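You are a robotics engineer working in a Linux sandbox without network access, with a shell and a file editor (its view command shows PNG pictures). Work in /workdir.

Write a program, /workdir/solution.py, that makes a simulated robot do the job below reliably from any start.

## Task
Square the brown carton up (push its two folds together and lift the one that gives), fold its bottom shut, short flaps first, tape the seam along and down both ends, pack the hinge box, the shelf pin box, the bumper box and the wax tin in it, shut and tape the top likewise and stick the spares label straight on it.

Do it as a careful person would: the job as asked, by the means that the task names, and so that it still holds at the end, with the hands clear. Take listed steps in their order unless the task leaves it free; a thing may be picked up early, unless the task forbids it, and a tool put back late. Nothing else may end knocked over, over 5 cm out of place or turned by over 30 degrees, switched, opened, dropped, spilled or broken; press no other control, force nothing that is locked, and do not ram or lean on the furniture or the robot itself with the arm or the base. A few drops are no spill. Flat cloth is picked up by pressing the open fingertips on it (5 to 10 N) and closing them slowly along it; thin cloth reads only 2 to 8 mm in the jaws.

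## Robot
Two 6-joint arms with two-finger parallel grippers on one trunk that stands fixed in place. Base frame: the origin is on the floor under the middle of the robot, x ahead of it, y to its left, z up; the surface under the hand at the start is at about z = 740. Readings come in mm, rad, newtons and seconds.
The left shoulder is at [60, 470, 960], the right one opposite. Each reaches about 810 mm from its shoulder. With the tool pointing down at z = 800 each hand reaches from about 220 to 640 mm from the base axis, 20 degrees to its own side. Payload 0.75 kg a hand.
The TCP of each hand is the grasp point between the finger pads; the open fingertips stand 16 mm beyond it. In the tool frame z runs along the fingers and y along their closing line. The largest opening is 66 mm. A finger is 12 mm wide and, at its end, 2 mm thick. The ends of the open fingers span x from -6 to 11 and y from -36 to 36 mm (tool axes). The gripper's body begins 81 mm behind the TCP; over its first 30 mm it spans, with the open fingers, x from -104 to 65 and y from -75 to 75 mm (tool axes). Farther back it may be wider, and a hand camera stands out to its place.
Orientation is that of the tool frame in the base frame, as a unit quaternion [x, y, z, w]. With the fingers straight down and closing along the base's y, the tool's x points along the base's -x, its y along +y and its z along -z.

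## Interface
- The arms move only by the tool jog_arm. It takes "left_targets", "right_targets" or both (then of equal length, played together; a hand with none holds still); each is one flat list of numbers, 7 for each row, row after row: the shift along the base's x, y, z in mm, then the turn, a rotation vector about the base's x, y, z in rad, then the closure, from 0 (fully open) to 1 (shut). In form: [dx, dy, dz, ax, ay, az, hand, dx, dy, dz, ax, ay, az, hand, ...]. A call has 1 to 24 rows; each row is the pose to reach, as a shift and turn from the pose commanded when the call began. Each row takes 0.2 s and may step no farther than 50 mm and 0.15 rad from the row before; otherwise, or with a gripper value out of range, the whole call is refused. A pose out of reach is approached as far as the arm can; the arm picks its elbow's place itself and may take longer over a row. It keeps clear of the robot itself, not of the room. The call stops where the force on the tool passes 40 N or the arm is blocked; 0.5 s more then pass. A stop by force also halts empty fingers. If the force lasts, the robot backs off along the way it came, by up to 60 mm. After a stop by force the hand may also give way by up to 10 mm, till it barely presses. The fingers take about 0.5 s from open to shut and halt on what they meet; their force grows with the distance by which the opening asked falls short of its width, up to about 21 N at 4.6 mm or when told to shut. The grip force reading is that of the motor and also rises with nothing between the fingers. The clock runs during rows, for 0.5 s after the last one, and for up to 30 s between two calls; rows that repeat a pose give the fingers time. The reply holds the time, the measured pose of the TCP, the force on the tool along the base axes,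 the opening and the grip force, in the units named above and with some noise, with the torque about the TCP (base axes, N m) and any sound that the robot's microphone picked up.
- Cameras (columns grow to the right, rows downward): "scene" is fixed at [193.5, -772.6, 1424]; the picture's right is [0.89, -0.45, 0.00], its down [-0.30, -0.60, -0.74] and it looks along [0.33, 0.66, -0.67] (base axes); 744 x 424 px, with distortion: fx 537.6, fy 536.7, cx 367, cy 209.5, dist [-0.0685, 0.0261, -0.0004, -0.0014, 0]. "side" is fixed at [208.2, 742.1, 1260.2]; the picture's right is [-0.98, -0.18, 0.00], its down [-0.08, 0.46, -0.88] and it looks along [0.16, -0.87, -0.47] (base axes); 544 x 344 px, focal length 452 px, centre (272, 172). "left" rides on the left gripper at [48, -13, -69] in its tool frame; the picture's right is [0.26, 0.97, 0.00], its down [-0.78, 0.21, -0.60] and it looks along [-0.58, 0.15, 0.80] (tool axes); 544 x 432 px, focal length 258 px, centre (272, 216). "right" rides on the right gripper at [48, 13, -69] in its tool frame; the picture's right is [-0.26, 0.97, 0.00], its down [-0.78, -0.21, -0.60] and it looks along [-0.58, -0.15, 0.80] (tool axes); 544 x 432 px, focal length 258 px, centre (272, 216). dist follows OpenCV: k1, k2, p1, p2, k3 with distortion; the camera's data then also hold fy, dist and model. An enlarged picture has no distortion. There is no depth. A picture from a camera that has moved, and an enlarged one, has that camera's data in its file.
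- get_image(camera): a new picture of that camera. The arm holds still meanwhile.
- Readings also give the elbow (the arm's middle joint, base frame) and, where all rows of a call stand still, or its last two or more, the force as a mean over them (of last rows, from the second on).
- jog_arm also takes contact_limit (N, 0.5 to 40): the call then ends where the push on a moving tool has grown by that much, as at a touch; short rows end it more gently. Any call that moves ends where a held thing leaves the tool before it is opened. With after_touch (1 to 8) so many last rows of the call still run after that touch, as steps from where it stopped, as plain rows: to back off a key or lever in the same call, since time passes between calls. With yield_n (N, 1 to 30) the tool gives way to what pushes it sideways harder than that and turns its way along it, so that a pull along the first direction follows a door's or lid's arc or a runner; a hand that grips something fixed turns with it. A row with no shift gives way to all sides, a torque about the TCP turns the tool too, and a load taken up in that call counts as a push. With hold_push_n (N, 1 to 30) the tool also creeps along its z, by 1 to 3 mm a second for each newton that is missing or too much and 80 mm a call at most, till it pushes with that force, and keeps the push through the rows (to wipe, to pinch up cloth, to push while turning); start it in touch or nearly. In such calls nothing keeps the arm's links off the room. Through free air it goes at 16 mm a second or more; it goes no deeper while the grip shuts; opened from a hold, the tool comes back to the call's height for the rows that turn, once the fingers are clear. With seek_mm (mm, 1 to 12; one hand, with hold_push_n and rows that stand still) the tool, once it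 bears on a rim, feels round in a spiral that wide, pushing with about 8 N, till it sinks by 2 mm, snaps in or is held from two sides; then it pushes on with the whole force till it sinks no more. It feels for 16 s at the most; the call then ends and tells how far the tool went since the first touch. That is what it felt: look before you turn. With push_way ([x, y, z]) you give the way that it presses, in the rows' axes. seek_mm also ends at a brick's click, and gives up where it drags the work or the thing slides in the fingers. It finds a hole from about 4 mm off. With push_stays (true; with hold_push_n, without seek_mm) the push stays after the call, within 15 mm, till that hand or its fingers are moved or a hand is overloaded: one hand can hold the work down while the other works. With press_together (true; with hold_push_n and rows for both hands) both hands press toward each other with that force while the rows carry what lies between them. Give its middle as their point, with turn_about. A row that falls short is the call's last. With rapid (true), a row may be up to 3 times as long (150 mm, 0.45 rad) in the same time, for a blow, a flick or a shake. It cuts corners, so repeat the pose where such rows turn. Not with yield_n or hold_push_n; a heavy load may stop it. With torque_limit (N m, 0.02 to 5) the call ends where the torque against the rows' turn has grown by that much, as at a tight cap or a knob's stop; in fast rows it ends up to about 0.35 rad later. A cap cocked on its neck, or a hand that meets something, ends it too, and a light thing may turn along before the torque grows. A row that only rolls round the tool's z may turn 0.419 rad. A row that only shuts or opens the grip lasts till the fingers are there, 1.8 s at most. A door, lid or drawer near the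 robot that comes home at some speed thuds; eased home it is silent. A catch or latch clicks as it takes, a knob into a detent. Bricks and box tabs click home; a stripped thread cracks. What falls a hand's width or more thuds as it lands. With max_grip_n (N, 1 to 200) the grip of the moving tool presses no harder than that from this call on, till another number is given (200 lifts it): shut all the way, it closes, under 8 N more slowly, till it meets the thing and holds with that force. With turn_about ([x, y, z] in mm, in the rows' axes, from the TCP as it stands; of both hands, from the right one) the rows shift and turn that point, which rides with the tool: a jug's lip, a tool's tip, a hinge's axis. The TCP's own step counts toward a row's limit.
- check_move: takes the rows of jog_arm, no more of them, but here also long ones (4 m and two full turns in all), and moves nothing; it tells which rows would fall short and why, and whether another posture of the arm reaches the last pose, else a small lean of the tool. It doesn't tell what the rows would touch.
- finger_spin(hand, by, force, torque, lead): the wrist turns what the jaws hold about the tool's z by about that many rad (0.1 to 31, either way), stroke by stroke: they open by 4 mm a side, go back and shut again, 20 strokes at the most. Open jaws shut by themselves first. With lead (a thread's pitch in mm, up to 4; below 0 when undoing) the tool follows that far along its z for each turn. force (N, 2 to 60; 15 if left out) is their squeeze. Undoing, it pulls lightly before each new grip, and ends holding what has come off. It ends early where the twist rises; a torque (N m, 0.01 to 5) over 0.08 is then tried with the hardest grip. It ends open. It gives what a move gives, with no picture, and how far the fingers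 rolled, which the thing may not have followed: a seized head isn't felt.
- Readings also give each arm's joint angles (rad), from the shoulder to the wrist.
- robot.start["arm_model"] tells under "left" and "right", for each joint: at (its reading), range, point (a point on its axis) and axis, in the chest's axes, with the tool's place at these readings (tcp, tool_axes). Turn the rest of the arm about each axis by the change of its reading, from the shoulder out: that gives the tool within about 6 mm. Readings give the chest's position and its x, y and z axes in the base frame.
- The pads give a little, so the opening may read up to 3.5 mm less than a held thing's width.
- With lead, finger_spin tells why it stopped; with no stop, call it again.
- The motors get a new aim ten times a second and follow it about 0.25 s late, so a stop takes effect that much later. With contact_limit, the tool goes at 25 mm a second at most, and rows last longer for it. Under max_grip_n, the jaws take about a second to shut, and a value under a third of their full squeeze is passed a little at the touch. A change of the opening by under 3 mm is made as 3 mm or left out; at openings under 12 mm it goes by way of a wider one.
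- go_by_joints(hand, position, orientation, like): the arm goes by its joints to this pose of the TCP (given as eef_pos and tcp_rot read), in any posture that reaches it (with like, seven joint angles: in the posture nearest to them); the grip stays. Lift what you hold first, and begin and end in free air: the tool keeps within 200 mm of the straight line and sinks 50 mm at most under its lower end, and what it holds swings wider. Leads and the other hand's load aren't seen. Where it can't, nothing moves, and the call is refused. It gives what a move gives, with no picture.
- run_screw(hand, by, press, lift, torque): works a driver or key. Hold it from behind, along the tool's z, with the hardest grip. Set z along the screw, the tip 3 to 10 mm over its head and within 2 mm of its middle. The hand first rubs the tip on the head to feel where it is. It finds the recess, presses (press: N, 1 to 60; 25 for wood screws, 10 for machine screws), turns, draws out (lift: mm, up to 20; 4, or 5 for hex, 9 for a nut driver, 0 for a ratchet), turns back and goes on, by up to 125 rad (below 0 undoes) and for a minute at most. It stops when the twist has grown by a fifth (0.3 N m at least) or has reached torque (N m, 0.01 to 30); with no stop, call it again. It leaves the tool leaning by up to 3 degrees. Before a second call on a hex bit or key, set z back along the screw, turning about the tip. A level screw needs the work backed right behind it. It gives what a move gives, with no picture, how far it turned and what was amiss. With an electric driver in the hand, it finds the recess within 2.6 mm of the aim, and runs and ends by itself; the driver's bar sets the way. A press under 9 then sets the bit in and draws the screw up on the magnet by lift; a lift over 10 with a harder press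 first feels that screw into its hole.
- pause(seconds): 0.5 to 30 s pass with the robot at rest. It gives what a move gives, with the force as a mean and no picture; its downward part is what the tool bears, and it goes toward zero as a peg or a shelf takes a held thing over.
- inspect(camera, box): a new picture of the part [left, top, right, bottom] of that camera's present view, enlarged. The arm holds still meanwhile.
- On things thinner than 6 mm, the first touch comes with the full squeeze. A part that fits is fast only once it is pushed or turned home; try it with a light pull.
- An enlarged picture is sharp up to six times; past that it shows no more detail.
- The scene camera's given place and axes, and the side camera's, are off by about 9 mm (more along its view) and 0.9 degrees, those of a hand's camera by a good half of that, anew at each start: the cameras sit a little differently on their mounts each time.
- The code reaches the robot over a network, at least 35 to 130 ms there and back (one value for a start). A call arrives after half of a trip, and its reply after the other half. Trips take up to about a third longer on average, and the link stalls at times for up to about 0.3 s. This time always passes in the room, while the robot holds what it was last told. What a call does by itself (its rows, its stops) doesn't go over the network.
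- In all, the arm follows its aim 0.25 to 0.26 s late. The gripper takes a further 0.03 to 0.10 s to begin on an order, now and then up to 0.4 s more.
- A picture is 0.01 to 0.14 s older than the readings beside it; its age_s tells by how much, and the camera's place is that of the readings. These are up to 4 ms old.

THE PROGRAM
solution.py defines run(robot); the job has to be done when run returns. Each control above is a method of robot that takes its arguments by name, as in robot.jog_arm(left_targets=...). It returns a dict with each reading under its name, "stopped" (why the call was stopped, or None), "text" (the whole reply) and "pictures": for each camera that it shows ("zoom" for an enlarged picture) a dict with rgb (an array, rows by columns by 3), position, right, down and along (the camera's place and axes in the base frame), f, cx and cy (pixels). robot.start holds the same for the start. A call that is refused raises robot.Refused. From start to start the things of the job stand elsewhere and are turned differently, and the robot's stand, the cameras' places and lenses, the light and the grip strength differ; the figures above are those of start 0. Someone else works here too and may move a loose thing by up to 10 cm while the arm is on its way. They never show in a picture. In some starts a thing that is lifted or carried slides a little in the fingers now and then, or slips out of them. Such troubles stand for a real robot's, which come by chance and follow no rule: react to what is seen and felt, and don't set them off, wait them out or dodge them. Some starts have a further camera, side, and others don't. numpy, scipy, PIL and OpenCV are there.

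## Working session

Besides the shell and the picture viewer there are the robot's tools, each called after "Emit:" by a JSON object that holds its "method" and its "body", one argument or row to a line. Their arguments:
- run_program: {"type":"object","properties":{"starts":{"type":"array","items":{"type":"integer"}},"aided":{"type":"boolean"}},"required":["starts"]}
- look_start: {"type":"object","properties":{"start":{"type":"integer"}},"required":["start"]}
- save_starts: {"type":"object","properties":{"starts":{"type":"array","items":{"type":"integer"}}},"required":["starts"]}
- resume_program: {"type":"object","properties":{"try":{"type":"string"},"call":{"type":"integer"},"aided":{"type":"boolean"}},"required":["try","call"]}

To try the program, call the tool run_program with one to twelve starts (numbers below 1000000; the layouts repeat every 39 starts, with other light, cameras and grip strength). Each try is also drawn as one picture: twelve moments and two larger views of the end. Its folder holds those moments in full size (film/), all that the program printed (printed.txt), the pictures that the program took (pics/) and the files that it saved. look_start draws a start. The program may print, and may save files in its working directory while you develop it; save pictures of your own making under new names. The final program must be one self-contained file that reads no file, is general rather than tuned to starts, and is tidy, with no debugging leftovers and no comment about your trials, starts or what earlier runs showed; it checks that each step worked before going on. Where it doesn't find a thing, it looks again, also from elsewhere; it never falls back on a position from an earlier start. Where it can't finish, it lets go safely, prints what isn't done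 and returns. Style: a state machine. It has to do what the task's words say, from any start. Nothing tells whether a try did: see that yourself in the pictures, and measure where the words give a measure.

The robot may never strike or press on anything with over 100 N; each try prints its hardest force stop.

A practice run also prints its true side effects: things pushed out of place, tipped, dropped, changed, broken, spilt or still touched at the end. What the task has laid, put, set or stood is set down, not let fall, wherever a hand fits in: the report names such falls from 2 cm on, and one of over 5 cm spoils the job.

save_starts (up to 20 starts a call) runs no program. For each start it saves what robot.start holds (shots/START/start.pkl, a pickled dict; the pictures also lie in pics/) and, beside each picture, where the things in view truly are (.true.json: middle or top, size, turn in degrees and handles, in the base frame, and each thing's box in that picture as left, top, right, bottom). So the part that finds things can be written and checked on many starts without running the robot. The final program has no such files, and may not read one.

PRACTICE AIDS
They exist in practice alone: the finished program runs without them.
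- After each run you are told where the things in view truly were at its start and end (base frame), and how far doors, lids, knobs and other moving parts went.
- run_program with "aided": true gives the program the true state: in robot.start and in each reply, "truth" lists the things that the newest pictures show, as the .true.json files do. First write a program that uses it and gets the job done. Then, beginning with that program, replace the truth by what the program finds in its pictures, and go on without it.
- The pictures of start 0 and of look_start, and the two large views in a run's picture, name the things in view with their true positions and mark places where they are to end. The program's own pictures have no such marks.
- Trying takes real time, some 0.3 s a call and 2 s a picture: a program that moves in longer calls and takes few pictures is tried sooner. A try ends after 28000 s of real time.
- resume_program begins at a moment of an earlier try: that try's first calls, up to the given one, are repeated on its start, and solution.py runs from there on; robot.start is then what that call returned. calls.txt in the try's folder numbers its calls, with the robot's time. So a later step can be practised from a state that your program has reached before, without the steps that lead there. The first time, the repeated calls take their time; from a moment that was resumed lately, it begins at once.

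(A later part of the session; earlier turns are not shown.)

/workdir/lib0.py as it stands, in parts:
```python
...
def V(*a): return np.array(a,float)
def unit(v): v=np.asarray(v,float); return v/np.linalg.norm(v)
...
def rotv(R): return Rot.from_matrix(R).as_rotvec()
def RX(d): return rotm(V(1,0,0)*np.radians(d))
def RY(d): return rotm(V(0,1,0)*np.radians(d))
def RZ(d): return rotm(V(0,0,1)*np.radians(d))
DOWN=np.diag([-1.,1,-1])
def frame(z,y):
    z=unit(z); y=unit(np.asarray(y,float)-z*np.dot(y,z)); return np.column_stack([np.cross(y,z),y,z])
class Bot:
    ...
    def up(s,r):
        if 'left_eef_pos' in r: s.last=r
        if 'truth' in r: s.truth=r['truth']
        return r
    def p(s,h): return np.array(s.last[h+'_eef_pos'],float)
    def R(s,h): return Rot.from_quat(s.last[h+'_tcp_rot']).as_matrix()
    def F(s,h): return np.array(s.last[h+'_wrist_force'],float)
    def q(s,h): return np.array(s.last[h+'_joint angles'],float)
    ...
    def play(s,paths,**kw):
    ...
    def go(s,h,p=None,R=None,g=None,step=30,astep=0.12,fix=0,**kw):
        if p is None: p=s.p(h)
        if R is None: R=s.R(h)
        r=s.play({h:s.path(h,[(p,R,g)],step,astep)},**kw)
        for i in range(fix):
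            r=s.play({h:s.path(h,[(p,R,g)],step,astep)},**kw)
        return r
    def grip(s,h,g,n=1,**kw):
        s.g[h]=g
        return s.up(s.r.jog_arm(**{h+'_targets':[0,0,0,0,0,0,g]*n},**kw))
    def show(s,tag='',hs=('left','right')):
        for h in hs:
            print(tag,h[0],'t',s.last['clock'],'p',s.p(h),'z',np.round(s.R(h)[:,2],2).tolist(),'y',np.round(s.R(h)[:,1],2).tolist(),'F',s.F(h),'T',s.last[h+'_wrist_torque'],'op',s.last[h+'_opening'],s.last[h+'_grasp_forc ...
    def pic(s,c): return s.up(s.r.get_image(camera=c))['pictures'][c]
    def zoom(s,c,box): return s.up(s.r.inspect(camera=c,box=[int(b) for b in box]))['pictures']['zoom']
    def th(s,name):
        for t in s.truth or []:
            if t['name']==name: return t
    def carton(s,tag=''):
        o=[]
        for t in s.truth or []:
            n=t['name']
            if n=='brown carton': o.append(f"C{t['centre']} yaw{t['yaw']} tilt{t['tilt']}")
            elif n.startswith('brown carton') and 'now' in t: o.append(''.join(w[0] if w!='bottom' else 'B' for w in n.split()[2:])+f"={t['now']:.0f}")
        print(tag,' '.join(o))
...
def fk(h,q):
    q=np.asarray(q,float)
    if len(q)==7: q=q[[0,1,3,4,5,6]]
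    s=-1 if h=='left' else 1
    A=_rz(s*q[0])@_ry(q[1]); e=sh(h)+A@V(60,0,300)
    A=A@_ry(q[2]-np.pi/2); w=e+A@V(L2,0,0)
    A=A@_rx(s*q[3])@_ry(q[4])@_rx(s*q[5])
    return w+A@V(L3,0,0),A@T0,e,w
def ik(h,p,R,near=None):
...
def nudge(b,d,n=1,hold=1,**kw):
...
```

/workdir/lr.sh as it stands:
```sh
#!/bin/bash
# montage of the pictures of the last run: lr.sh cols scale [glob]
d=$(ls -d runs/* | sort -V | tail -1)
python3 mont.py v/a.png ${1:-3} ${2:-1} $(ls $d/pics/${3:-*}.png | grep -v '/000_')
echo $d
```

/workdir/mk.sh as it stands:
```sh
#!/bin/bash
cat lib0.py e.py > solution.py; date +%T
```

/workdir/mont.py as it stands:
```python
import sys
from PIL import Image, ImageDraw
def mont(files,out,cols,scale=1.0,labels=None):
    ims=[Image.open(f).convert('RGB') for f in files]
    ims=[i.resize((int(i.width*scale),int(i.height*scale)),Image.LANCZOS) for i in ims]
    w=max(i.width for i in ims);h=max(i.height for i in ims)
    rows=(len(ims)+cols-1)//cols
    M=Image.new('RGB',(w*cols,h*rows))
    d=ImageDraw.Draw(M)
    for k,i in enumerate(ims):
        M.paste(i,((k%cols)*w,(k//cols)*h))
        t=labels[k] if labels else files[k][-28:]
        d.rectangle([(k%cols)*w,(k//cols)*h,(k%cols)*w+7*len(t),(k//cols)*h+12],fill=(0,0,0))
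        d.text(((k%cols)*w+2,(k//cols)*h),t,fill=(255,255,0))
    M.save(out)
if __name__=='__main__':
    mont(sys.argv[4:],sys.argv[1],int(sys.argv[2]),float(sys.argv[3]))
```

Emit:
{"method": "resume_program", "body": {
  "try": "019_start0",
  "call": 72,
  "aided": true
}}

```text
start 0: the program ran to its end; ended at 128 s after 9 calls; force stops 1, the hardest at 43 N; side effects: none; picture: runs/020_start0/film.png
truly, at the start (base frame, mm): brown carton middle [460.0, -98.0, 742.0], turned -90.0 degrees; hinge box middle [367.0, 90.0, 760.0], turned -70.0 degrees; brown carton inside top [415.0, -98.0, 828.0], turned -90.0 degrees; shelf pin box middle [328.0, 222.0, 755.0], turned 138.0 degrees; bumper box middle [453.0, 215.0, 752.0], turned 140.0 degrees; wax tin middle [465.0, 92.0, 757.0], turned -99.0 degrees; spares label middle [605.0, 142.0, 815.0], turned -90.0 degrees; brown carton back bottom flap middle [366.0, -268.0, 752.0], turned to 0.0 degrees (shut 90.0, open 0.0); brown carton front bottom flap middle [366.0, -98.0, 742.0], turned to 0.0 degrees (shut 90.0, open 0.0); brown carton back wall middle [460.0, -268.0, 752.0], turned to 178.0 degrees (shut 90.0, open 0.0); brown carton left bottom flap middle [370.0, -63.0, 749.0], turned to 0.0 degrees (shut 90.0, open 0.0); brown carton right bottom flap middle [370.0, -303.0, 745.0], turned to -0.0 degrees (shut 90.0, open 0.0); brown carton left wall middle [460.0, -63.0, 749.0], turned to 2.0 degrees (shut 90.0, open 0.0); brown carton right wall middle [460.0, -303.0, 745.0], turned to 2.0 degrees (shut 90.0, open 0.0); brown carton back top flap middle [554.0, -268.0, 752.0], turned to 0.0 degrees (shut 90.0, open 0.0); brown carton front top flap middle [554.0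, -98.0, 742.0], turned to 0.0 degrees (shut 90.0, open 0.0)
truly, at the end (base frame, mm): brown carton middle [476.0, -190.0, 742.0], turned -87.0 degrees; hinge box middle [367.0, 90.0, 760.0], turned -70.0 degrees; brown carton inside top [432.0, -192.0, 828.0], turned -87.0 degrees; shelf pin box middle [328.0, 222.0, 755.0], turned 138.0 degrees; bumper box middle [453.0, 215.0, 752.0], turned 140.0 degrees; wax tin middle [463.0, 95.0, 757.0], turned -98.0 degrees; spares label middle [605.0, 142.0, 815.0], turned -90.0 degrees; brown carton left wall middle [470.0, -77.0, 828.0], turned to 84.3 degrees (shut 90.0, open 0.0); red tape gun middle [474.0, -527.0, 769.0], turned 9.0 degrees; brown carton right wall middle [483.0, -320.0, 828.0], turned to 84.3 degrees (shut 90.0, open 0.0); brown carton left bottom flap middle [381.0, -81.0, 828.0], turned to -0.1 degrees (shut 90.0, open 0.0); brown carton left top flap middle [560.0, -72.0, 828.0], turned to 0.0 degrees (shut 90.0, open 0.0); brown carton right bottom flap middle [393.0, -324.0, 828.0], turned to -0.1 degrees (shut 90.0, open 0.0); brown carton right top flap middle [572.0, -315.0, 828.0], turned to 0.0 degrees (shut 90.0, open 0.0); label feeder middle [631.0, 142.0, 777.0], turned -90.0 degrees; brown carton front bottom flap middle [382.0, -195.0, 743.0], turned to 1.2 degrees (shut 90.0, open 0.0)
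truly, parts that move: brown carton back bottom flap turns from 90 (shut) to 0 (open) degrees: 0 at the start, 0 to 0.3 on the way, 0.3 at the end; brown carton front bottom flap turns from 90 (shut) to 0 (open) degrees: 0 at the start, 0 to 1.2 on the way, 1.2 at the end; brown carton back wall turns from 90 (shut) to 0 (open) degrees: 178 at the start, 45 to 178 on the way, 95.7 at the end; brown carton left bottom flap turns from 90 (shut) to 0 (open) degrees: 0 at the start, -0.1 to 0 on the way, -0.1 at the end; brown carton right bottom flap turns from 90 (shut) to 0 (open) degrees: -0 at the start, -0.1 to -0 on the way, -0.1 at the end; brown carton left wall turns from 90 (shut) to 0 (open) degrees: 2 at the start, 2 to 135 on the way, 84.3 at the end; brown carton right wall turns from 90 (shut) to 0 (open) degrees: 2 at the start, 2 to 135 on the way, 84.3 at the end; brown carton back top flap turns from 90 (shut) to 0 (open) degrees: 0 at the start, 0 to 0.2 on the way, 0.2 at the end
rel L [466.   48.2 761.1] [-1.5  1.1  1.3] R [ 476.5 -357.6  897.5] [ 7.3  0.8 -1.7] w 84.8 ([476.0, -190.0, 742.0], -87.0, 0)
rel L [466.1  48.2 761.1] [-2.2  1.4  1. ] R [ 475.6 -382.2  898.2] [ 5.6  0.1 -1.8] w 84.3 ([476.0, -190.0, 742.0], -87.0, 0)
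rel L [466.1  48.2 761.1] [-1.4  0.8  0.6] R [ 474.  -406.3  898.5] [ 2.5 -0.3 -2.2] w 84.3 ([476.0, -190.0, 742.0], -87.0, 0)
rel L [466.1  48.2 761.1] [-1.6  1.9  1.1] R [ 473.1 -430.6  902. ] [-3.6  0.9 -1.7] w 84.3 ([476.0, -190.0, 742.0], -87.0, 0)
rel L [466.2  48.2 761.1] [-1.2  2.2  0.6] R [ 473.5 -456.9  904.3] [-6.2  1.6  0.9] w 84.3 ([476.0, -190.0, 742.0], -87.0, 0)
rel C[476.0, -190.0, 742.0] yaw-87.0 tilt0 lw=84 rw=84 lBf=-0 ltf=0 rBf=-0 rtf=0 fBf=1
rel C[476.0, -190.0, 742.0] yaw-87.0 tilt0 lw=84 rw=84 lBf=-0 ltf=0 rBf=-0 rtf=0 fBf=1
rel C[476.0, -190.0, 742.0] yaw-87.0 tilt0 lw=84 rw=84 lBf=-0 ltf=0 rBf=-0 rtf=0 fBf=1
```

```bash
cd /workdir
cat > e.py <<'EOF'
def run(robot):
    b=Bot(robot)
    g=b.th('red tape gun'); print(g)
    c=V(474,-529,769); R=RZ(10)
    H=c+R@V(-55,-17,0)
    Rt=R@DOWN
    b.go('right',H+V(0,0,130),Rt,0,fix=1); b.pic('right'); print(b.th('red tape gun'))
    b.go('right',H+V(0,0,40),Rt,0,fix=1); b.pic('right')
    b.go('right',H+V(0,0,-2),Rt,0,fix=1); b.show('at',['right']); 
    b.up(robot.pause(seconds=1)); b.show('free',['right'])
    b.grip('right',1,2); b.show('grip',['right']); b.pic('right'); print(b.th('red tape gun'))
    for dz in (15,15,30,60):
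        nudge(b,{'right':(V(0,0,dz),V(0,0,0))},3,2); b.show('lift',['right']); print(b.th('red tape gun'))
    b.pic('right'); b.pic('scene')
    b.up(robot.pause(seconds=5)); print(b.th('red tape gun'))
EOF
./mk.sh
```

```text
06:19:51
```

Emit:
{"method": "run_program", "body": {
  "starts": [0],
  "aided": true
}}

```text
start 0: the program ran to its end; ended at 23 s after 18 calls; force stops 0; side effects: spares gun is still touched; picture: runs/021_start0/film.png
truly, at the start (base frame, mm): brown carton middle [460.0, -98.0, 742.0], turned -90.0 degrees; hinge box middle [367.0, 90.0, 760.0], turned -70.0 degrees; brown carton inside top [415.0, -98.0, 828.0], turned -90.0 degrees; shelf pin box middle [328.0, 222.0, 755.0], turned 138.0 degrees; bumper box middle [453.0, 215.0, 752.0], turned 140.0 degrees; wax tin middle [465.0, 92.0, 757.0], turned -99.0 degrees; spares label middle [605.0, 142.0, 815.0], turned -90.0 degrees; brown carton back bottom flap middle [366.0, -268.0, 752.0], turned to 0.0 degrees (shut 90.0, open 0.0); brown carton front bottom flap middle [366.0, -98.0, 742.0], turned to 0.0 degrees (shut 90.0, open 0.0); brown carton back wall middle [460.0, -268.0, 752.0], turned to 178.0 degrees (shut 90.0, open 0.0); brown carton left bottom flap middle [370.0, -63.0, 749.0], turned to 0.0 degrees (shut 90.0, open 0.0); brown carton right bottom flap middle [370.0, -303.0, 745.0], turned to -0.0 degrees (shut 90.0, open 0.0); brown carton left wall middle [460.0, -63.0, 749.0], turned to 2.0 degrees (shut 90.0, open 0.0); brown carton right wall middle [460.0, -303.0, 745.0], turned to 2.0 degrees (shut 90.0, open 0.0); brown carton back top flap middle [554.0, -268.0, 752.0], turned to 0.0 degrees (shut 90.0, open 0.0);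 brown carton front top flap middle [554.0, -98.0, 742.0], turned to 0.0 degrees (shut 90.0, open 0.0)
truly, at the end (base frame, mm): brown carton middle [460.0, -98.0, 742.0], turned -90.0 degrees; hinge box middle [367.0, 90.0, 760.0], turned -70.0 degrees; brown carton inside top [415.0, -98.0, 828.0], turned -90.0 degrees; shelf pin box middle [328.0, 222.0, 755.0], turned 138.0 degrees; bumper box middle [453.0, 215.0, 752.0], turned 140.0 degrees; wax tin middle [465.0, 92.0, 757.0], turned -99.0 degrees; spares label middle [605.0, 142.0, 815.0], turned -90.0 degrees; red tape gun middle [466.0, -529.0, 842.0], turned 11.0 degrees; packing tape roll middle [460.0, -693.0, 764.0], turned 90.0 degrees; brown carton right wall middle [460.0, -303.0, 745.0], turned to 2.0 degrees (shut 90.0, open 0.0); brown carton right bottom flap middle [370.0, -303.0, 745.0], turned to -0.0 degrees (shut 90.0, open 0.0); marker pen middle [640.0, -697.0, 747.0], turned -20.0 degrees; brown carton back wall middle [460.0, -268.0, 752.0], turned to 178.0 degrees (shut 90.0, open 0.0); brown carton back bottom flap middle [366.0, -268.0, 752.0], turned to 0.0 degrees (shut 90.0, open 0.0); brown carton back top flap middle [554.0, -268.0, 752.0], turned to 0.0 degrees (shut 90.0, open 0.0); long divider middle [515.0, -879.0, 767.0], turned 0.0 degrees
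truly, parts that move: brown carton back bottom flap turns from 90 (shut) to 0 (open) degrees: 0 at the start, 0 to 0 on the way, 0 at the end; brown carton front bottom flap turns from 90 (shut) to 0 (open) degrees: 0 at the start, 0 to 0 on the way, 0 at the end; brown carton back wall turns from 90 (shut) to 0 (open) degrees: 178 at the start, 178 to 178 on the way, 178 at the end; brown carton left bottom flap turns from 90 (shut) to 0 (open) degrees: 0 at the start, 0 to 0 on the way, 0 at the end; brown carton right bottom flap turns from 90 (shut) to 0 (open) degrees: -0 at the start, -0 to -0 on the way, -0 at the end; brown carton left wall turns from 90 (shut) to 0 (open) degrees: 2 at the start, 2 to 2 on the way, 2 at the end; brown carton right wall turns from 90 (shut) to 0 (open) degrees: 2 at the start, 2 to 2 on the way, 2 at the end; brown carton back top flap turns from 90 (shut) to 0 (open) degrees: 0 at the start, 0 to 0 on the way, 0 at the end
gun', 'centre': [474.0, -529.0, 769.0], 'size': [307.0, 125.0, 58.0], 'yaw': 10.0, 'tilt': 0, 'foot_top_z': [740.0, 798.0], 'handles': [[385.0, -562.0, 769.0]]}
at r t 8.0 p [ 422.4 -554.1  765.6] z [-0.0, 0.0, -1.0] y [-0.18, 0.98, 0.0] F [-3.1  1.   3. ] T [0.0, 0.11, -0.03] op 65.9 0.1 q [-0.23, 0.46, 0.0, 2.01, 0.0, 0.67, -0.41]
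free r t 9.6 p [ 422.5 -554.5  765.8] z [0.0, 0.0, -1.0] y [-0.18, 0.98, 0.0] F [-2.5  0.7  1.9] T [0.07, 0.04, 0.03] op 65.9 0.1 q [-0.23, 0.46, 0.0, 2.01, 0.0, 0.67, -0.41]
grip r t 10.9 p [ 422.6 -555.5  765.6] z [0.0, 0.0, -1.0] y [-0.18, 0.98, 0.0] F [-1.5 -0.3  4.5] T [0.01, 0.17, -0.02] op 22.4 20.9 q [-0.23, 0.46, 0.0, 2.01, 0.0, 0.66, -0.41]
{'name': 'red tape gun', 'centre': [474.0, -529.0, 769.0], 'size': [307.0, 125.0, 58.0], 'yaw': 10.0, 'tilt': 0, 'foot_top_z': [740.0, 798.0], 'handles': [[385.0, -562.0, 769.0]]}
lift r t 12.5 p [ 418.9 -554.3  771.8] z [-0.02, 0.0, -1.0] y [-0.18, 0.98, 0.01] F [ 2.1 -0.3 -6.7] T [-0.16, -0.17, -0.11] op 22.0 20.9 q [-0.23, 0.45, 0.0, 2.01, 0.0, 0.7, -0.41]
{'name': 'red tape gun', 'centre': [470.0, -526.0, 772.0], 'size': [307.0, 125.0, 58.0], 'yaw': 11.0, 'tilt': 3, 'foot_top_z': [736.0, 808.0], 'handles': [[381.0, -562.0, 776.0]]}
lift r t 14.1 p [ 416.7 -553.8  784.9] z [-0.03, 0.01, -1.0] y [-0.18, 0.98, 0.01] F [ 2.5  0.3 -8. ] T [-0.16, 0.05, -0.07] op 21.9 20.5 q [-0.23, 0.41, 0.0, 2.01, 0.0, 0.74, -0.41]
{'name': 'red tape gun', 'centre': [467.0, -525.0, 781.0], 'size': [307.0, 125.0, 58.0], 'yaw': 13.0, 'tilt': 7, 'foot_top_z': [734.0, 829.0], 'handles': [[380.0, -562.0, 792.0]]}
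lift r t 15.7 p [ 414.8 -553.4  813.1] z [-0.03, 0.01, -1.0] y [-0.18, 0.98, 0.01] F [ 1.   0.1 -8.8] T [-0.16, 0.14, -0.03] op 21.9 20.9 q [-0.23, 0.34, 0.0, 2.0, 0.0, 0.83, -0.41]
{'name': 'red tape gun', 'centre': [465.0, -525.0, 801.0], 'size': [307.0, 125.0, 58.0], 'yaw': 13.0, 'tilt': 14, 'foot_top_z': [735.0, 868.0], 'handles': [[381.0, -562.0, 824.0]]}
lift r t 17.2 p [ 418.2 -554.   871.6] z [-0.03, 0.01, -1.0] y [-0.18, 0.98, 0.01] F [ 0.2  0.  -7.4] T [-0.09, 0.04, 0.02] op 21.9 20.3 q [-0.23, 0.23, 0.0, 1.94, 0.0, 1.01, -0.41]
{'name': 'red tape gun', 'centre': [465.0, -529.0, 841.0], 'size': [307.0, 125.0, 58.0], 'yaw': 11.0, 'tilt': 33, 'foot_top_z': [732.0, 950.0], 'handles': [[392.0, -561.0, 892.0]]}
{'name': 'red tape gun', 'centre': [466.0, -529.0, 842.0], 'size': [307.0, 125.0, 58.0], 'yaw': 11.0, 'tilt': 33, 'foot_top_z': [731.0, 952.0], 'handles': [[393.0, -561.0, 893.0]]}
```

```bash
cd /workdir && ./lr.sh 3 0.9; cat runs/021_start0/calls.txt | tail -12
```

```text
runs/021_start0
7 7.2 s jog_arm
8 8.0 s jog_arm
9 9.6 s pause
10 10.9 s jog_arm
11 11.0 s get_image
12 12.5 s jog_arm
13 14.1 s jog_arm
14 15.7 s jog_arm
15 17.2 s jog_arm
16 17.3 s get_image
17 17.4 s get_image
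18 22.9 s pause
```

View /workdir/v/a.png

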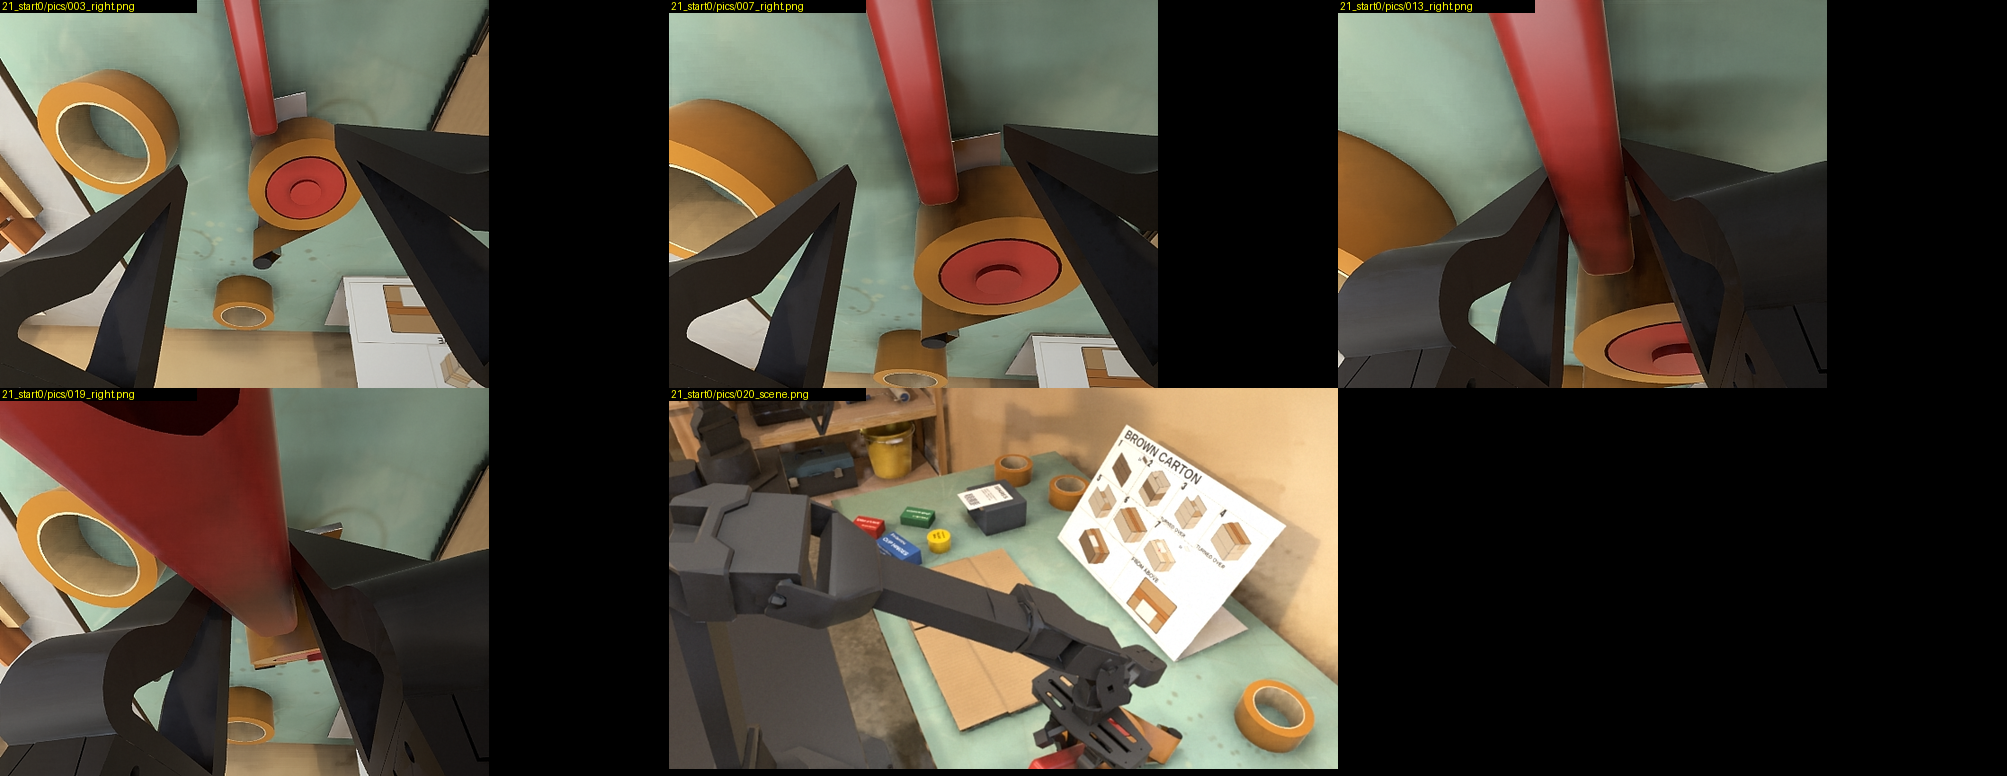

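```bash
cd /workdir && cat > e.py <<'EOF'
def gun(b,tag=''):
    g=b.th('red tape gun'); h='right'
    print(tag,'p',b.p(h),'F',b.F(h),'T',b.last[h+'_wrist_torque'],'op',b.last[h+'_opening'],g and (g['centre'],g['yaw'],g['tilt'],g['handles']))
def run(robot):
    b=Bot(robot)
    c=V(474,-529,769); R=RZ(10)
    H=c+R@V(-100,-17,0); N=c+R@V(150,-17,-29)
    Rt=R@DOWN
    b.go('right',H+V(0,0,60),Rt,0,fix=1)
    b.go('right',H+V(0,0,-2),Rt,0,fix=1)
    b.grip('right',1,2); gun(b,'grip')
    for a in (15,30,45,60,75,88):
        P=N+R@RY(a)@R.T@(H-N)+R@V(-a*1.2,0,8)
        b.go('right',P,R@RY(-a*.9)@DOWN,step=15,astep=.06); gun(b,a)
    b.go('right',b.p('right')+V(0,0,60),RY(-80)@DOWN); gun(b,'up'); b.pic('scene'); b.pic('side')
    b.go('right',V(430,-250,1100),RY(-80)@DOWN,step=20); gun(b,'over'); b.pic('scene'); b.pic('side')
    b.go('left',V(400,60,900),RX(-60)@RZ(-90)@DOWN); b.pic('left')
EOF
./mk.sh
```

```text
06:25:12
```

Emit:
{"method": "run_program", "body": {
  "starts": [0],
  "aided": true
}}

```text
start 0: the program ran to its end; ended at 23 s after 19 calls; force stops 0; side effects: spares gun is still touched; picture: runs/022_start0/film.png
truly, at the start (base frame, mm): brown carton middle [460.0, -98.0, 742.0], turned -90.0 degrees; hinge box middle [367.0, 90.0, 760.0], turned -70.0 degrees; brown carton inside top [415.0, -98.0, 828.0], turned -90.0 degrees; shelf pin box middle [328.0, 222.0, 755.0], turned 138.0 degrees; bumper box middle [453.0, 215.0, 752.0], turned 140.0 degrees; wax tin middle [465.0, 92.0, 757.0], turned -99.0 degrees; spares label middle [605.0, 142.0, 815.0], turned -90.0 degrees; brown carton back bottom flap middle [366.0, -268.0, 752.0], turned to 0.0 degrees (shut 90.0, open 0.0); brown carton front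 bottom flap middle [366.0, -98.0, 742.0], turned to 0.0 degrees (shut 90.0, open 0.0); brown carton back wall middle [460.0, -268.0, 752.0], turned to 178.0 degrees (shut 90.0, open 0.0); brown carton left bottom flap middle [370.0, -63.0, 749.0], turned to 0.0 degrees (shut 90.0, open 0.0); brown carton right bottom flap middle [370.0, -303.0, 745.0], turned to -0.0 degrees (shut 90.0, open 0.0); brown carton left wall middle [460.0, -63.0, 749.0], turned to 2.0 degrees (shut 90.0, open 0.0); brown carton right wall middle [460.0, -303.0, 745.0], turned to 2.0 degrees (shut 90.0, open 0.0); brown carton back top flap middle [554.0, -268.0, 752.0], turned to 0.0 degrees (shut 90.0, open 0.0); brown carton front top flap middle [554.0, -98.0, 742.0], turned to 0.0 degrees (shut 90.0, open 0.0)
truly, at the end (base frame, mm): brown carton middle [460.0, -98.0, 742.0], turned -90.0 degrees; hinge box middle [367.0, 90.0, 760.0], turned -70.0 degrees; brown carton inside top [415.0, -98.0, 828.0], turned -90.0 degrees; shelf pin box middle [328.0, 222.0, 755.0], turned 138.0 degrees; bumper box middle [453.0, 215.0, 752.0], turned 140.0 degrees; wax tin middle [465.0, 92.0, 757.0], turned -99.0 degrees; spares label middle [605.0, 142.0, 815.0], turned -90.0 degrees; red tape gun middle [567.0, -442.0, 960.0], turned -4.0 degrees; brown carton left bottom flap middle [370.0, -63.0, 749.0], turned to 0.0 degrees (shut 90.0, open 0.0); brown carton left wall middle [460.0, -63.0, 749.0], turned to 2.0 degrees (shut 90.0, open 0.0); brown carton front bottom flap middle [366.0, -98.0, 742.0], turned to 0.0 degrees (shut 90.0, open 0.0); brown carton left top flap middle [550.0, -63.0, 749.0], turned to 0.0 degrees (shut 90.0, open 0.0); brown carton front top flap middle [554.0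, -98.0, 742.0], turned to 0.0 degrees (shut 90.0, open 0.0); label feeder middle [631.0, 142.0, 777.0], turned -90.0 degrees; brown carton right top flap middle [550.0, -303.0, 745.0], turned to -0.0 degrees (shut 90.0, open 0.0); brown carton back bottom flap middle [366.0, -268.0, 752.0], turned to 0.0 degrees (shut 90.0, open 0.0)
truly, parts that move: brown carton back bottom flap turns from 90 (shut) to 0 (open) degrees: 0 at the start, 0 to 0 on the way, 0 at the end; brown carton front bottom flap turns from 90 (shut) to 0 (open) degrees: 0 at the start, 0 to 0 on the way, 0 at the end; brown carton back wall turns from 90 (shut) to 0 (open) degrees: 178 at the start, 178 to 178 on the way, 178 at the end; brown carton left bottom flap turns from 90 (shut) to 0 (open) degrees: 0 at the start, 0 to 0 on the way, 0 at the end; brown carton right bottom flap turns from 90 (shut) to 0 (open) degrees: -0 at the start, -0 to -0 on the way, -0 at the end; brown carton left wall turns from 90 (shut) to 0 (open) degrees: 2 at the start, 2 to 2 on the way, 2 at the end; brown carton right wall turns from 90 (shut) to 0 (open) degrees: 2 at the start, 2 to 2 on the way, 2 at the end; brown carton back top flap turns from 90 (shut) to 0 (open) degrees: 0 at the start, 0 to 0 on the way, 0 at the end
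grip p [ 378.3 -562.8  765.5] F [1.  0.  3.4] T [0.17, 0.18, 0.05] op 22.4 ([474.0, -529.0, 769.0], 10.0, 0, [[385.0, -562.0, 769.0]])
15 p [ 374.3 -560.7  832.5] F [ 5.9 -0.4 -5.4] T [-0.23, 0.1, 0.01] op 21.9 ([468.0, -522.0, 806.0], 13.0, 16, [[384.0, -558.0, 833.0]])
30 p [ 390.2 -560.3  898.1] F [ 5.3 -1.6 -4. ] T [-0.16, 0.15, 0.05] op 21.9 ([477.0, -526.0, 842.0], 10.0, 33, [[403.0, -557.0, 894.0]])
45 p [ 415.9 -555.7  939.8] F [ 4.  -0.3 -4.1] T [-0.1, 0.23, 0.09] op 22.0 ([491.0, -524.0, 863.0], 9.0, 46, [[431.0, -551.0, 932.0]])
60 p [ 454.3 -553.2  981.7] F [-4.3  1.2 -2.4] T [-0.09, 0.23, 0.12] op 22.0 ([508.0, -526.0, 883.0], 4.0, 64, [[471.0, -546.0, 968.0]])
75 p [ 499.  -542.2  993.8] F [-5.   1.8 -2.4] T [-0.17, 0.35, -0.06] op 21.9 ([543.0, -510.0, 888.0], 4.0, 71, [[516.0, -530.0, 977.0]])
88 p [ 542.2 -534.9  997.4] F [-5.2  0.  -1.6] T [-0.15, 0.42, -0.02] op 21.9 ([584.0, -497.0, 891.0], 6.0, 73, [[561.0, -517.0, 981.0]])
up p [ 546.2 -535.8 1045.2] F [ 0.7 -2.  -8.7] T [-0.04, 0.08, 0.07] op 21.9 ([588.0, -508.0, 938.0], -7.0, 76, [[566.0, -522.0, 1030.0]])
over p [ 524.9 -473.4 1065.2] F [ 7.7 -1.3 -5.5] T [-0.06, 0.17, 0.04] op 21.9 ([568.0, -442.0, 961.0], -4.0, 74, [[544.0, -458.0, 1051.0]])
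```

```bash
cd /workdir && ./lr.sh 3 0.9; tail -8 runs/022_start0/calls.txt; grep -n . runs/022_start0/printed.txt | tail -3
```

```text
runs/022_start0
12 17.7 s jog_arm
13 17.7 s get_image
14 17.8 s get_image
15 19.2 s jog_arm
16 19.2 s get_image
17 19.3 s get_image
18 23.1 s jog_arm
19 23.1 s get_image
7:88 p [ 542.2 -534.9  997.4] F [-5.2  0.  -1.6] T [-0.15, 0.42, -0.02] op 21.9 ([584.0, -497.0, 891.0], 6.0, 73, [[561.0, -517.0, 981.0]])
8:up p [ 546.2 -535.8 1045.2] F [ 0.7 -2.  -8.7] T [-0.04, 0.08, 0.07] op 21.9 ([588.0, -508.0, 938.0], -7.0, 76, [[566.0, -522.0, 1030.0]])
9:over p [ 524.9 -473.4 1065.2] F [ 7.7 -1.3 -5.5] T [-0.06, 0.17, 0.04] op 21.9 ([568.0, -442.0, 961.0], -4.0, 74, [[544.0, -458.0, 1051.0]])
```

View /workdir/v/a.png

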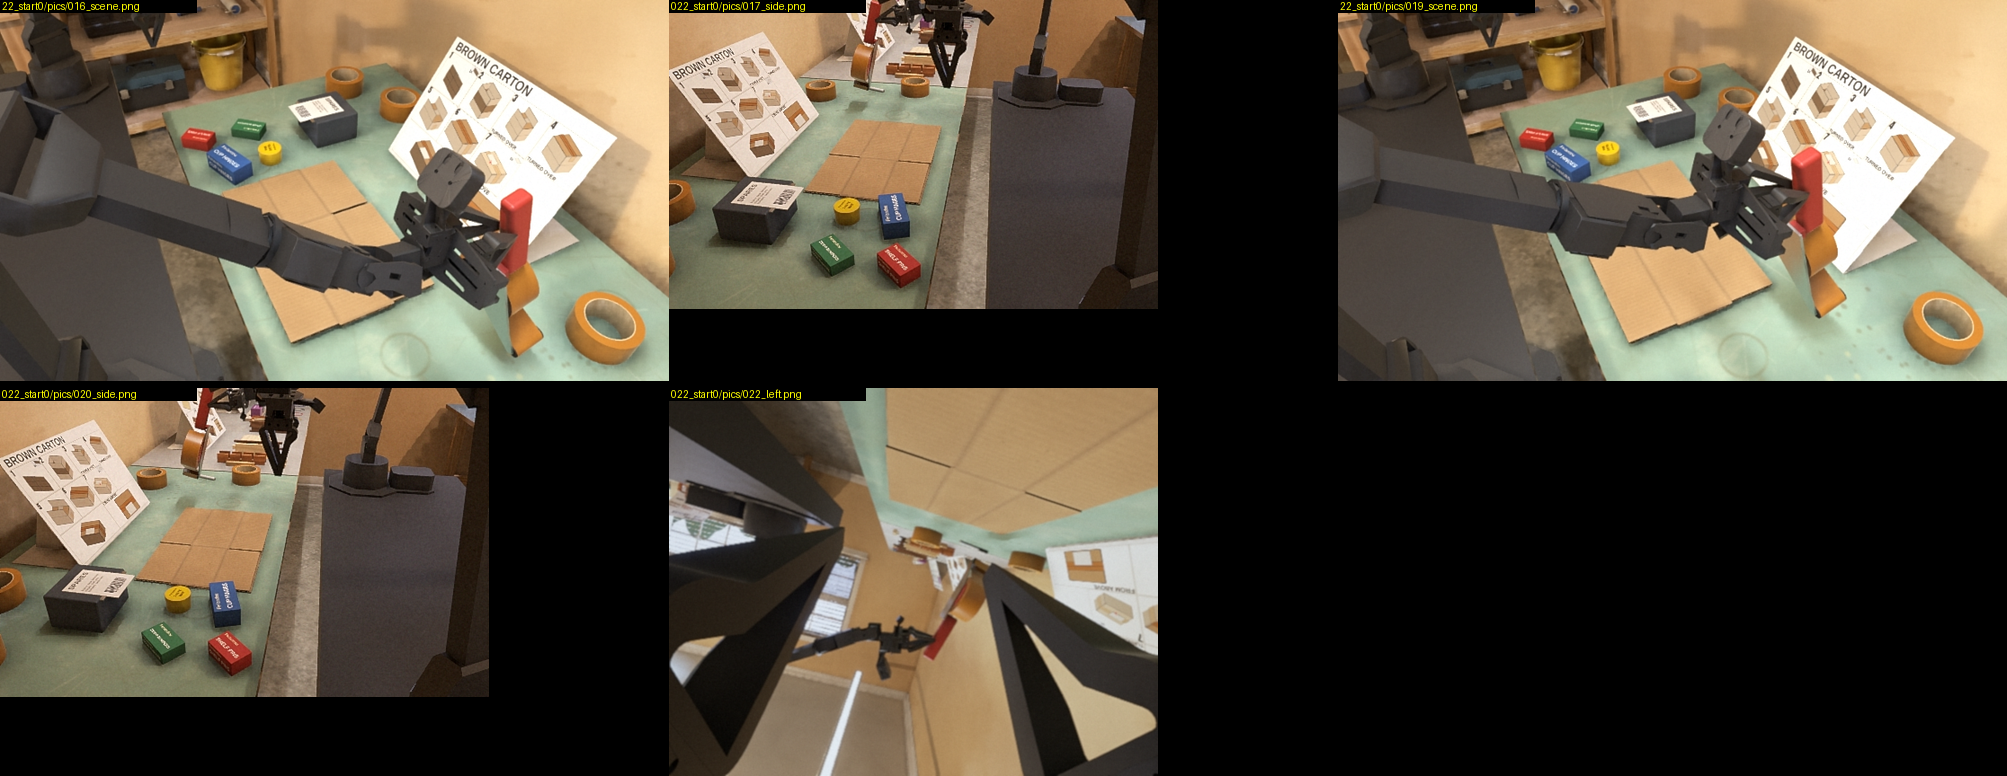

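```bash
cd /workdir && cat >> lib0.py <<'EOF'
def gun(b,tag=''):
    g=b.th('red tape gun'); h='right'
    print(tag,'p',b.p(h),'F',b.F(h),'T',b.last[h+'_wrist_torque'],'op',b.last[h+'_opening'],g and (g['centre'],g['yaw'],g['tilt'],g['handles'][0]))
def joints(b,h,p,R,like=None):
    kw={} if like is None else {'like':[float(x) for x in np.insert(like,2,0)]}
    return b.up(b.r.go_by_joints(hand=h,position=[float(x) for x in p],orientation=[float(x) for x in Rot.from_matrix(R).as_quat()],**kw))
def lookat(h,P,d,dist,y):
    """tool pose whose camera looks along d at P from dist; y = rough closing axis"""
    al=V(-.58,.15 if h=='left' else -.15,.8); al=unit(al); cp=V(48,-13 if h=='left' else 13,-69)
    A=frame(al,V(0,1,0)); Bm=frame(d,y); R=Bm@A.T
    return np.asarray(P,float)-unit(d)*dist-R@cp,R
EOF
cat > e.py <<'EOF'
def run(robot):
    b=Bot(robot,{'left':0,'right':1})
    b.go('left',V(330,250,1050))
    b.go('right',b.p('right')+V(0,0,30),RY(-62)@DOWN); gun(b,'p')
    r=joints(b,'right',V(450,-80,1070),RY(-62)@DOWN); print(r['text'][:200]); gun(b,'j'); b.show()
    b.go('right',V(450,-80,1040),RY(-62)@DOWN,fix=1); gun(b,'j')
    b.pic('scene'); b.pic('side')
    r=b.up(robot.jog_arm(right_targets=sum([[0,0,-4*i,0,0,0,1] for i in range(1,18)],[]),contact_limit=6)); print(r['text'][:300]); gun(b,'touch')
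    for i in range(4):
        r=nudge(b,{'right':(V(0,-35,0),V(0,0,0))},4,1); gun(b,'pull'); b.carton()
    print(r['text']); print([t['name'] for t in b.truth])
    b.pic('scene'); b.pic('side')
    b.zoom('side',[150,60,380,220])
EOF
./mk.sh
```

```text
06:26:39
```

Emit:
{"method": "resume_program", "body": {
  "try": "022_start0",
  "call": 14,
  "aided": true
}}

```text
start 0: the program crashed; ended at 21 s after 3 calls; force stops 0; side effects: spares gun is still touched; picture: runs/023_start0/film.png
truly, at the start (base frame, mm): brown carton middle [460.0, -98.0, 742.0], turned -90.0 degrees; hinge box middle [367.0, 90.0, 760.0], turned -70.0 degrees; brown carton inside top [415.0, -98.0, 828.0], turned -90.0 degrees; shelf pin box middle [328.0, 222.0, 755.0], turned 138.0 degrees; bumper box middle [453.0, 215.0, 752.0], turned 140.0 degrees; wax tin middle [465.0, 92.0, 757.0], turned -99.0 degrees; spares label middle [605.0, 142.0, 815.0], turned -90.0 degrees; brown carton back bottom flap middle [366.0, -268.0, 752.0], turned to 0.0 degrees (shut 90.0, open 0.0); brown carton front bottom flap middle [366.0, -98.0, 742.0], turned to 0.0 degrees (shut 90.0, open 0.0); brown carton back wall middle [460.0, -268.0, 752.0], turned to 178.0 degrees (shut 90.0, open 0.0); brown carton left bottom flap middle [370.0, -63.0, 749.0], turned to 0.0 degrees (shut 90.0, open 0.0); brown carton right bottom flap middle [370.0, -303.0, 745.0], turned to -0.0 degrees (shut 90.0, open 0.0); brown carton left wall middle [460.0, -63.0, 749.0], turned to 2.0 degrees (shut 90.0, open 0.0); brown carton right wall middle [460.0, -303.0, 745.0], turned to 2.0 degrees (shut 90.0, open 0.0); brown carton back top flap middle [554.0, -268.0, 752.0],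 turned to 0.0 degrees (shut 90.0, open 0.0); brown carton front top flap middle [554.0, -98.0, 742.0], turned to 0.0 degrees (shut 90.0, open 0.0)
truly, at the end (base frame, mm): brown carton middle [460.0, -98.0, 742.0], turned -90.0 degrees; hinge box middle [367.0, 90.0, 760.0], turned -70.0 degrees; brown carton inside top [415.0, -98.0, 828.0], turned -90.0 degrees; shelf pin box middle [328.0, 222.0, 755.0], turned 138.0 degrees; bumper box middle [453.0, 215.0, 752.0], turned 140.0 degrees; wax tin middle [465.0, 92.0, 757.0], turned -99.0 degrees; spares label middle [605.0, 142.0, 815.0], turned -90.0 degrees; red tape gun middle [565.0, -518.0, 968.0], turned -89.0 degrees; packing tape roll middle [460.0, -693.0, 764.0], turned 90.0 degrees; marker pen middle [640.0, -697.0, 747.0], turned -20.0 degrees; brown carton right top flap middle [550.0, -303.0, 745.0], turned to -0.0 degrees (shut 90.0, open 0.0); packing tape roll middle [790.0, -588.0, 764.0], turned 90.0 degrees; brown carton right wall middle [460.0, -303.0, 745.0], turned to 2.0 degrees (shut 90.0, open 0.0); brown carton back top flap middle [554.0, -268.0, 752.0], turned to 0.0 degrees (shut 90.0, open 0.0); label feeder middle [631.0, 142.0, 777.0], turned -90.0 degrees; brown carton back wall middle [460.0, -268.0, 752.0], turned to 178.0 degrees (shut 90.0, open 0.0)
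truly, parts that move: brown carton back bottom flap turns from 90 (shut) to 0 (open) degrees: 0 at the start, 0 to 0 on the way, 0 at the end; brown carton front bottom flap turns from 90 (shut) to 0 (open) degrees: 0 at the start, 0 to 0 on the way, 0 at the end; brown carton back wall turns from 90 (shut) to 0 (open) degrees: 178 at the start, 178 to 178 on the way, 178 at the end; brown carton left bottom flap turns from 90 (shut) to 0 (open) degrees: 0 at the start, 0 to 0 on the way, 0 at the end; brown carton right bottom flap turns from 90 (shut) to 0 (open) degrees: -0 at the start, -0 to -0 on the way, -0 at the end; brown carton left wall turns from 90 (shut) to 0 (open) degrees: 2 at the start, 2 to 2 on the way, 2 at the end; brown carton right wall turns from 90 (shut) to 0 (open) degrees: 2 at the start, 2 to 2 on the way, 2 at the end; brown carton back top flap turns from 90 (shut) to 0 (open) degrees: 0 at the start, 0 to 0 on the way, 0 at the end
p p [ 546.9 -534.9 1076.2] F [ 0.6  0.5 -7.5] T [-0.06, 0.06, -0.03] op 21.9 ([565.0, -518.0, 968.0], -87.0, 90, [565.0, -531.0, 1062.0])
Traceback (most recent call last):
  File "solution.py", line 150, in run
    r=joints(b,'right',V(450,-80,1070),RY(-62)@DOWN); print(r['text'][:200]); gun(b,'j'); b.show()
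  File "solution.py", line 140, in joints
    return b.up(b.r.go_by_joints(hand=h,position=[float(x) for x in p],orientation=[float(x) for x in Rot.from_matrix(R).as_quat()],**kw))
                ~~~~~~~~~~~~~~~~^^^^^^^^^^^^^^^^^^^^^^^^^^^^^^^^^^^^^^^^^^^^^^^^^^^^^^^^^^^^^^^^^^^^^^^^^^^^^^^^^^^^^^^^^^^^^^^^^^^^^^^^^
Refused: it found no way there; nothing moved
```

```bash
cd /workdir && python3 -c "
from lib0 import *
np.set_printoptions(precision=2)
for p,a in (((547,-535,1076),62),((450,-80,1070),62),((450,-80,1000),62),((450,-80,1000),90),((450,-200,1000),62),((450,-300,1000),62),((450,-470,1000),62),((450,-470,1076),62),((430,0,1180),90),((430,-240,1180),90),((430,0,1180),62)):
    print(p,a,ik('right',V(*p),RY(-a)@DOWN))
"; grep -n "right_joint\|joint" runs/022_start0/printed.txt | head -2
```

```text
(547, -535, 1076) 62 [-0.21 -0.09  1.98  0.81  0.25 -0.89]
(450, -80, 1070) 62 [ 1.07  0.32  1.46 -1.12  1.03  1.53]
(450, -80, 1000) 62 [ 1.07  0.39  1.59 -1.25  0.96  1.75]
(450, -80, 1000) 90 [ 1.12  0.52  1.73  1.27 -1.22 -0.83]
(450, -200, 1000) 62 [ 0.9   0.1   2.03 -1.42  0.78  1.89]
(450, -300, 1000) 62 [ 0.67 -0.11  2.29  1.56 -0.58 -1.2 ]
(450, -470, 1000) 62 [ 0.   -0.31  2.48 -0.   -0.12 -0.  ]
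(450, -470, 1076) 62 [ 0.   -0.44  2.31  0.    0.19  0.  ]
(430, 0, 1180) 90 [ 1.22  0.52  1.09  1.56 -1.22 -1.53]
(430, -240, 1180) 90 [ 0.93 -0.2   2.06  1.36 -0.96 -1.21]
(430, 0, 1180) 62 [ 1.18  0.65  0.53 -0.97  1.43  1.05]
```

```bash
cd /workdir && cat >> lib0.py <<'EOF'
def q6(b,h): return b.q(h)[[0,1,3,4,5,6]]
def jpath(b,h,p,R,g=None,dq=0.08,q0=None,like=None):
    q0=q6(b,h) if q0 is None else q0; q1=ik(h,p,R,q0 if like is None else like)
    assert q1 is not None,'unreachable'
    n=max(1,int(np.ceil(np.abs((q1-q0)*V(1,1,1,.6,.8,.6)).max()/dq)))
    while True:
        P=[fk(h,q0+(q1-q0)*i/n)[:2] for i in range(n+1)]
        if all(np.linalg.norm(a[0]-c[0])<40 and np.linalg.norm(rotv(a[1]@c[1].T))<.13 for a,c in zip(P,P[1:])): break
        n+=2
    return [(a,c,b.g[h] if g is None else g) for a,c in P[1:]]
def jgo(b,h,p,R,g=None,**kw): return b.play({h:jpath(b,h,p,R,g,**kw)})
EOF
cat > e.py <<'EOF'
def run(robot):
    b=Bot(robot,{'left':0,'right':1})
    b.go('left',V(330,250,1050))
    b.go('right',b.p('right')+V(0,0,30),RY(-62)@DOWN); gun(b,'p')
    r=jgo(b,'right',V(450,-80,1070),RY(-62)@DOWN,like=V(1,0,1.5,-1.1,1,1.5)); gun(b,'j'); b.show()
    b.go('right',V(450,-80,1040),RY(-62)@DOWN,fix=1); gun(b,'j')
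    b.pic('scene'); b.pic('side')
    r=b.up(robot.jog_arm(right_targets=sum([[0,0,-4*i,0,0,0,1] for i in range(1,18)],[]),contact_limit=6)); print(r['text'][:300]); gun(b,'touch')
    for i in range(4):
        r=nudge(b,{'right':(V(0,-35,0),V(0,0,0))},4,1); gun(b,'pull')
    print(r['text']); print([t['name'] for t in b.truth])
    b.pic('scene'); b.pic('side')
    b.zoom('side',[150,60,380,220])
EOF
./mk.sh
```

```text
06:28:18
```

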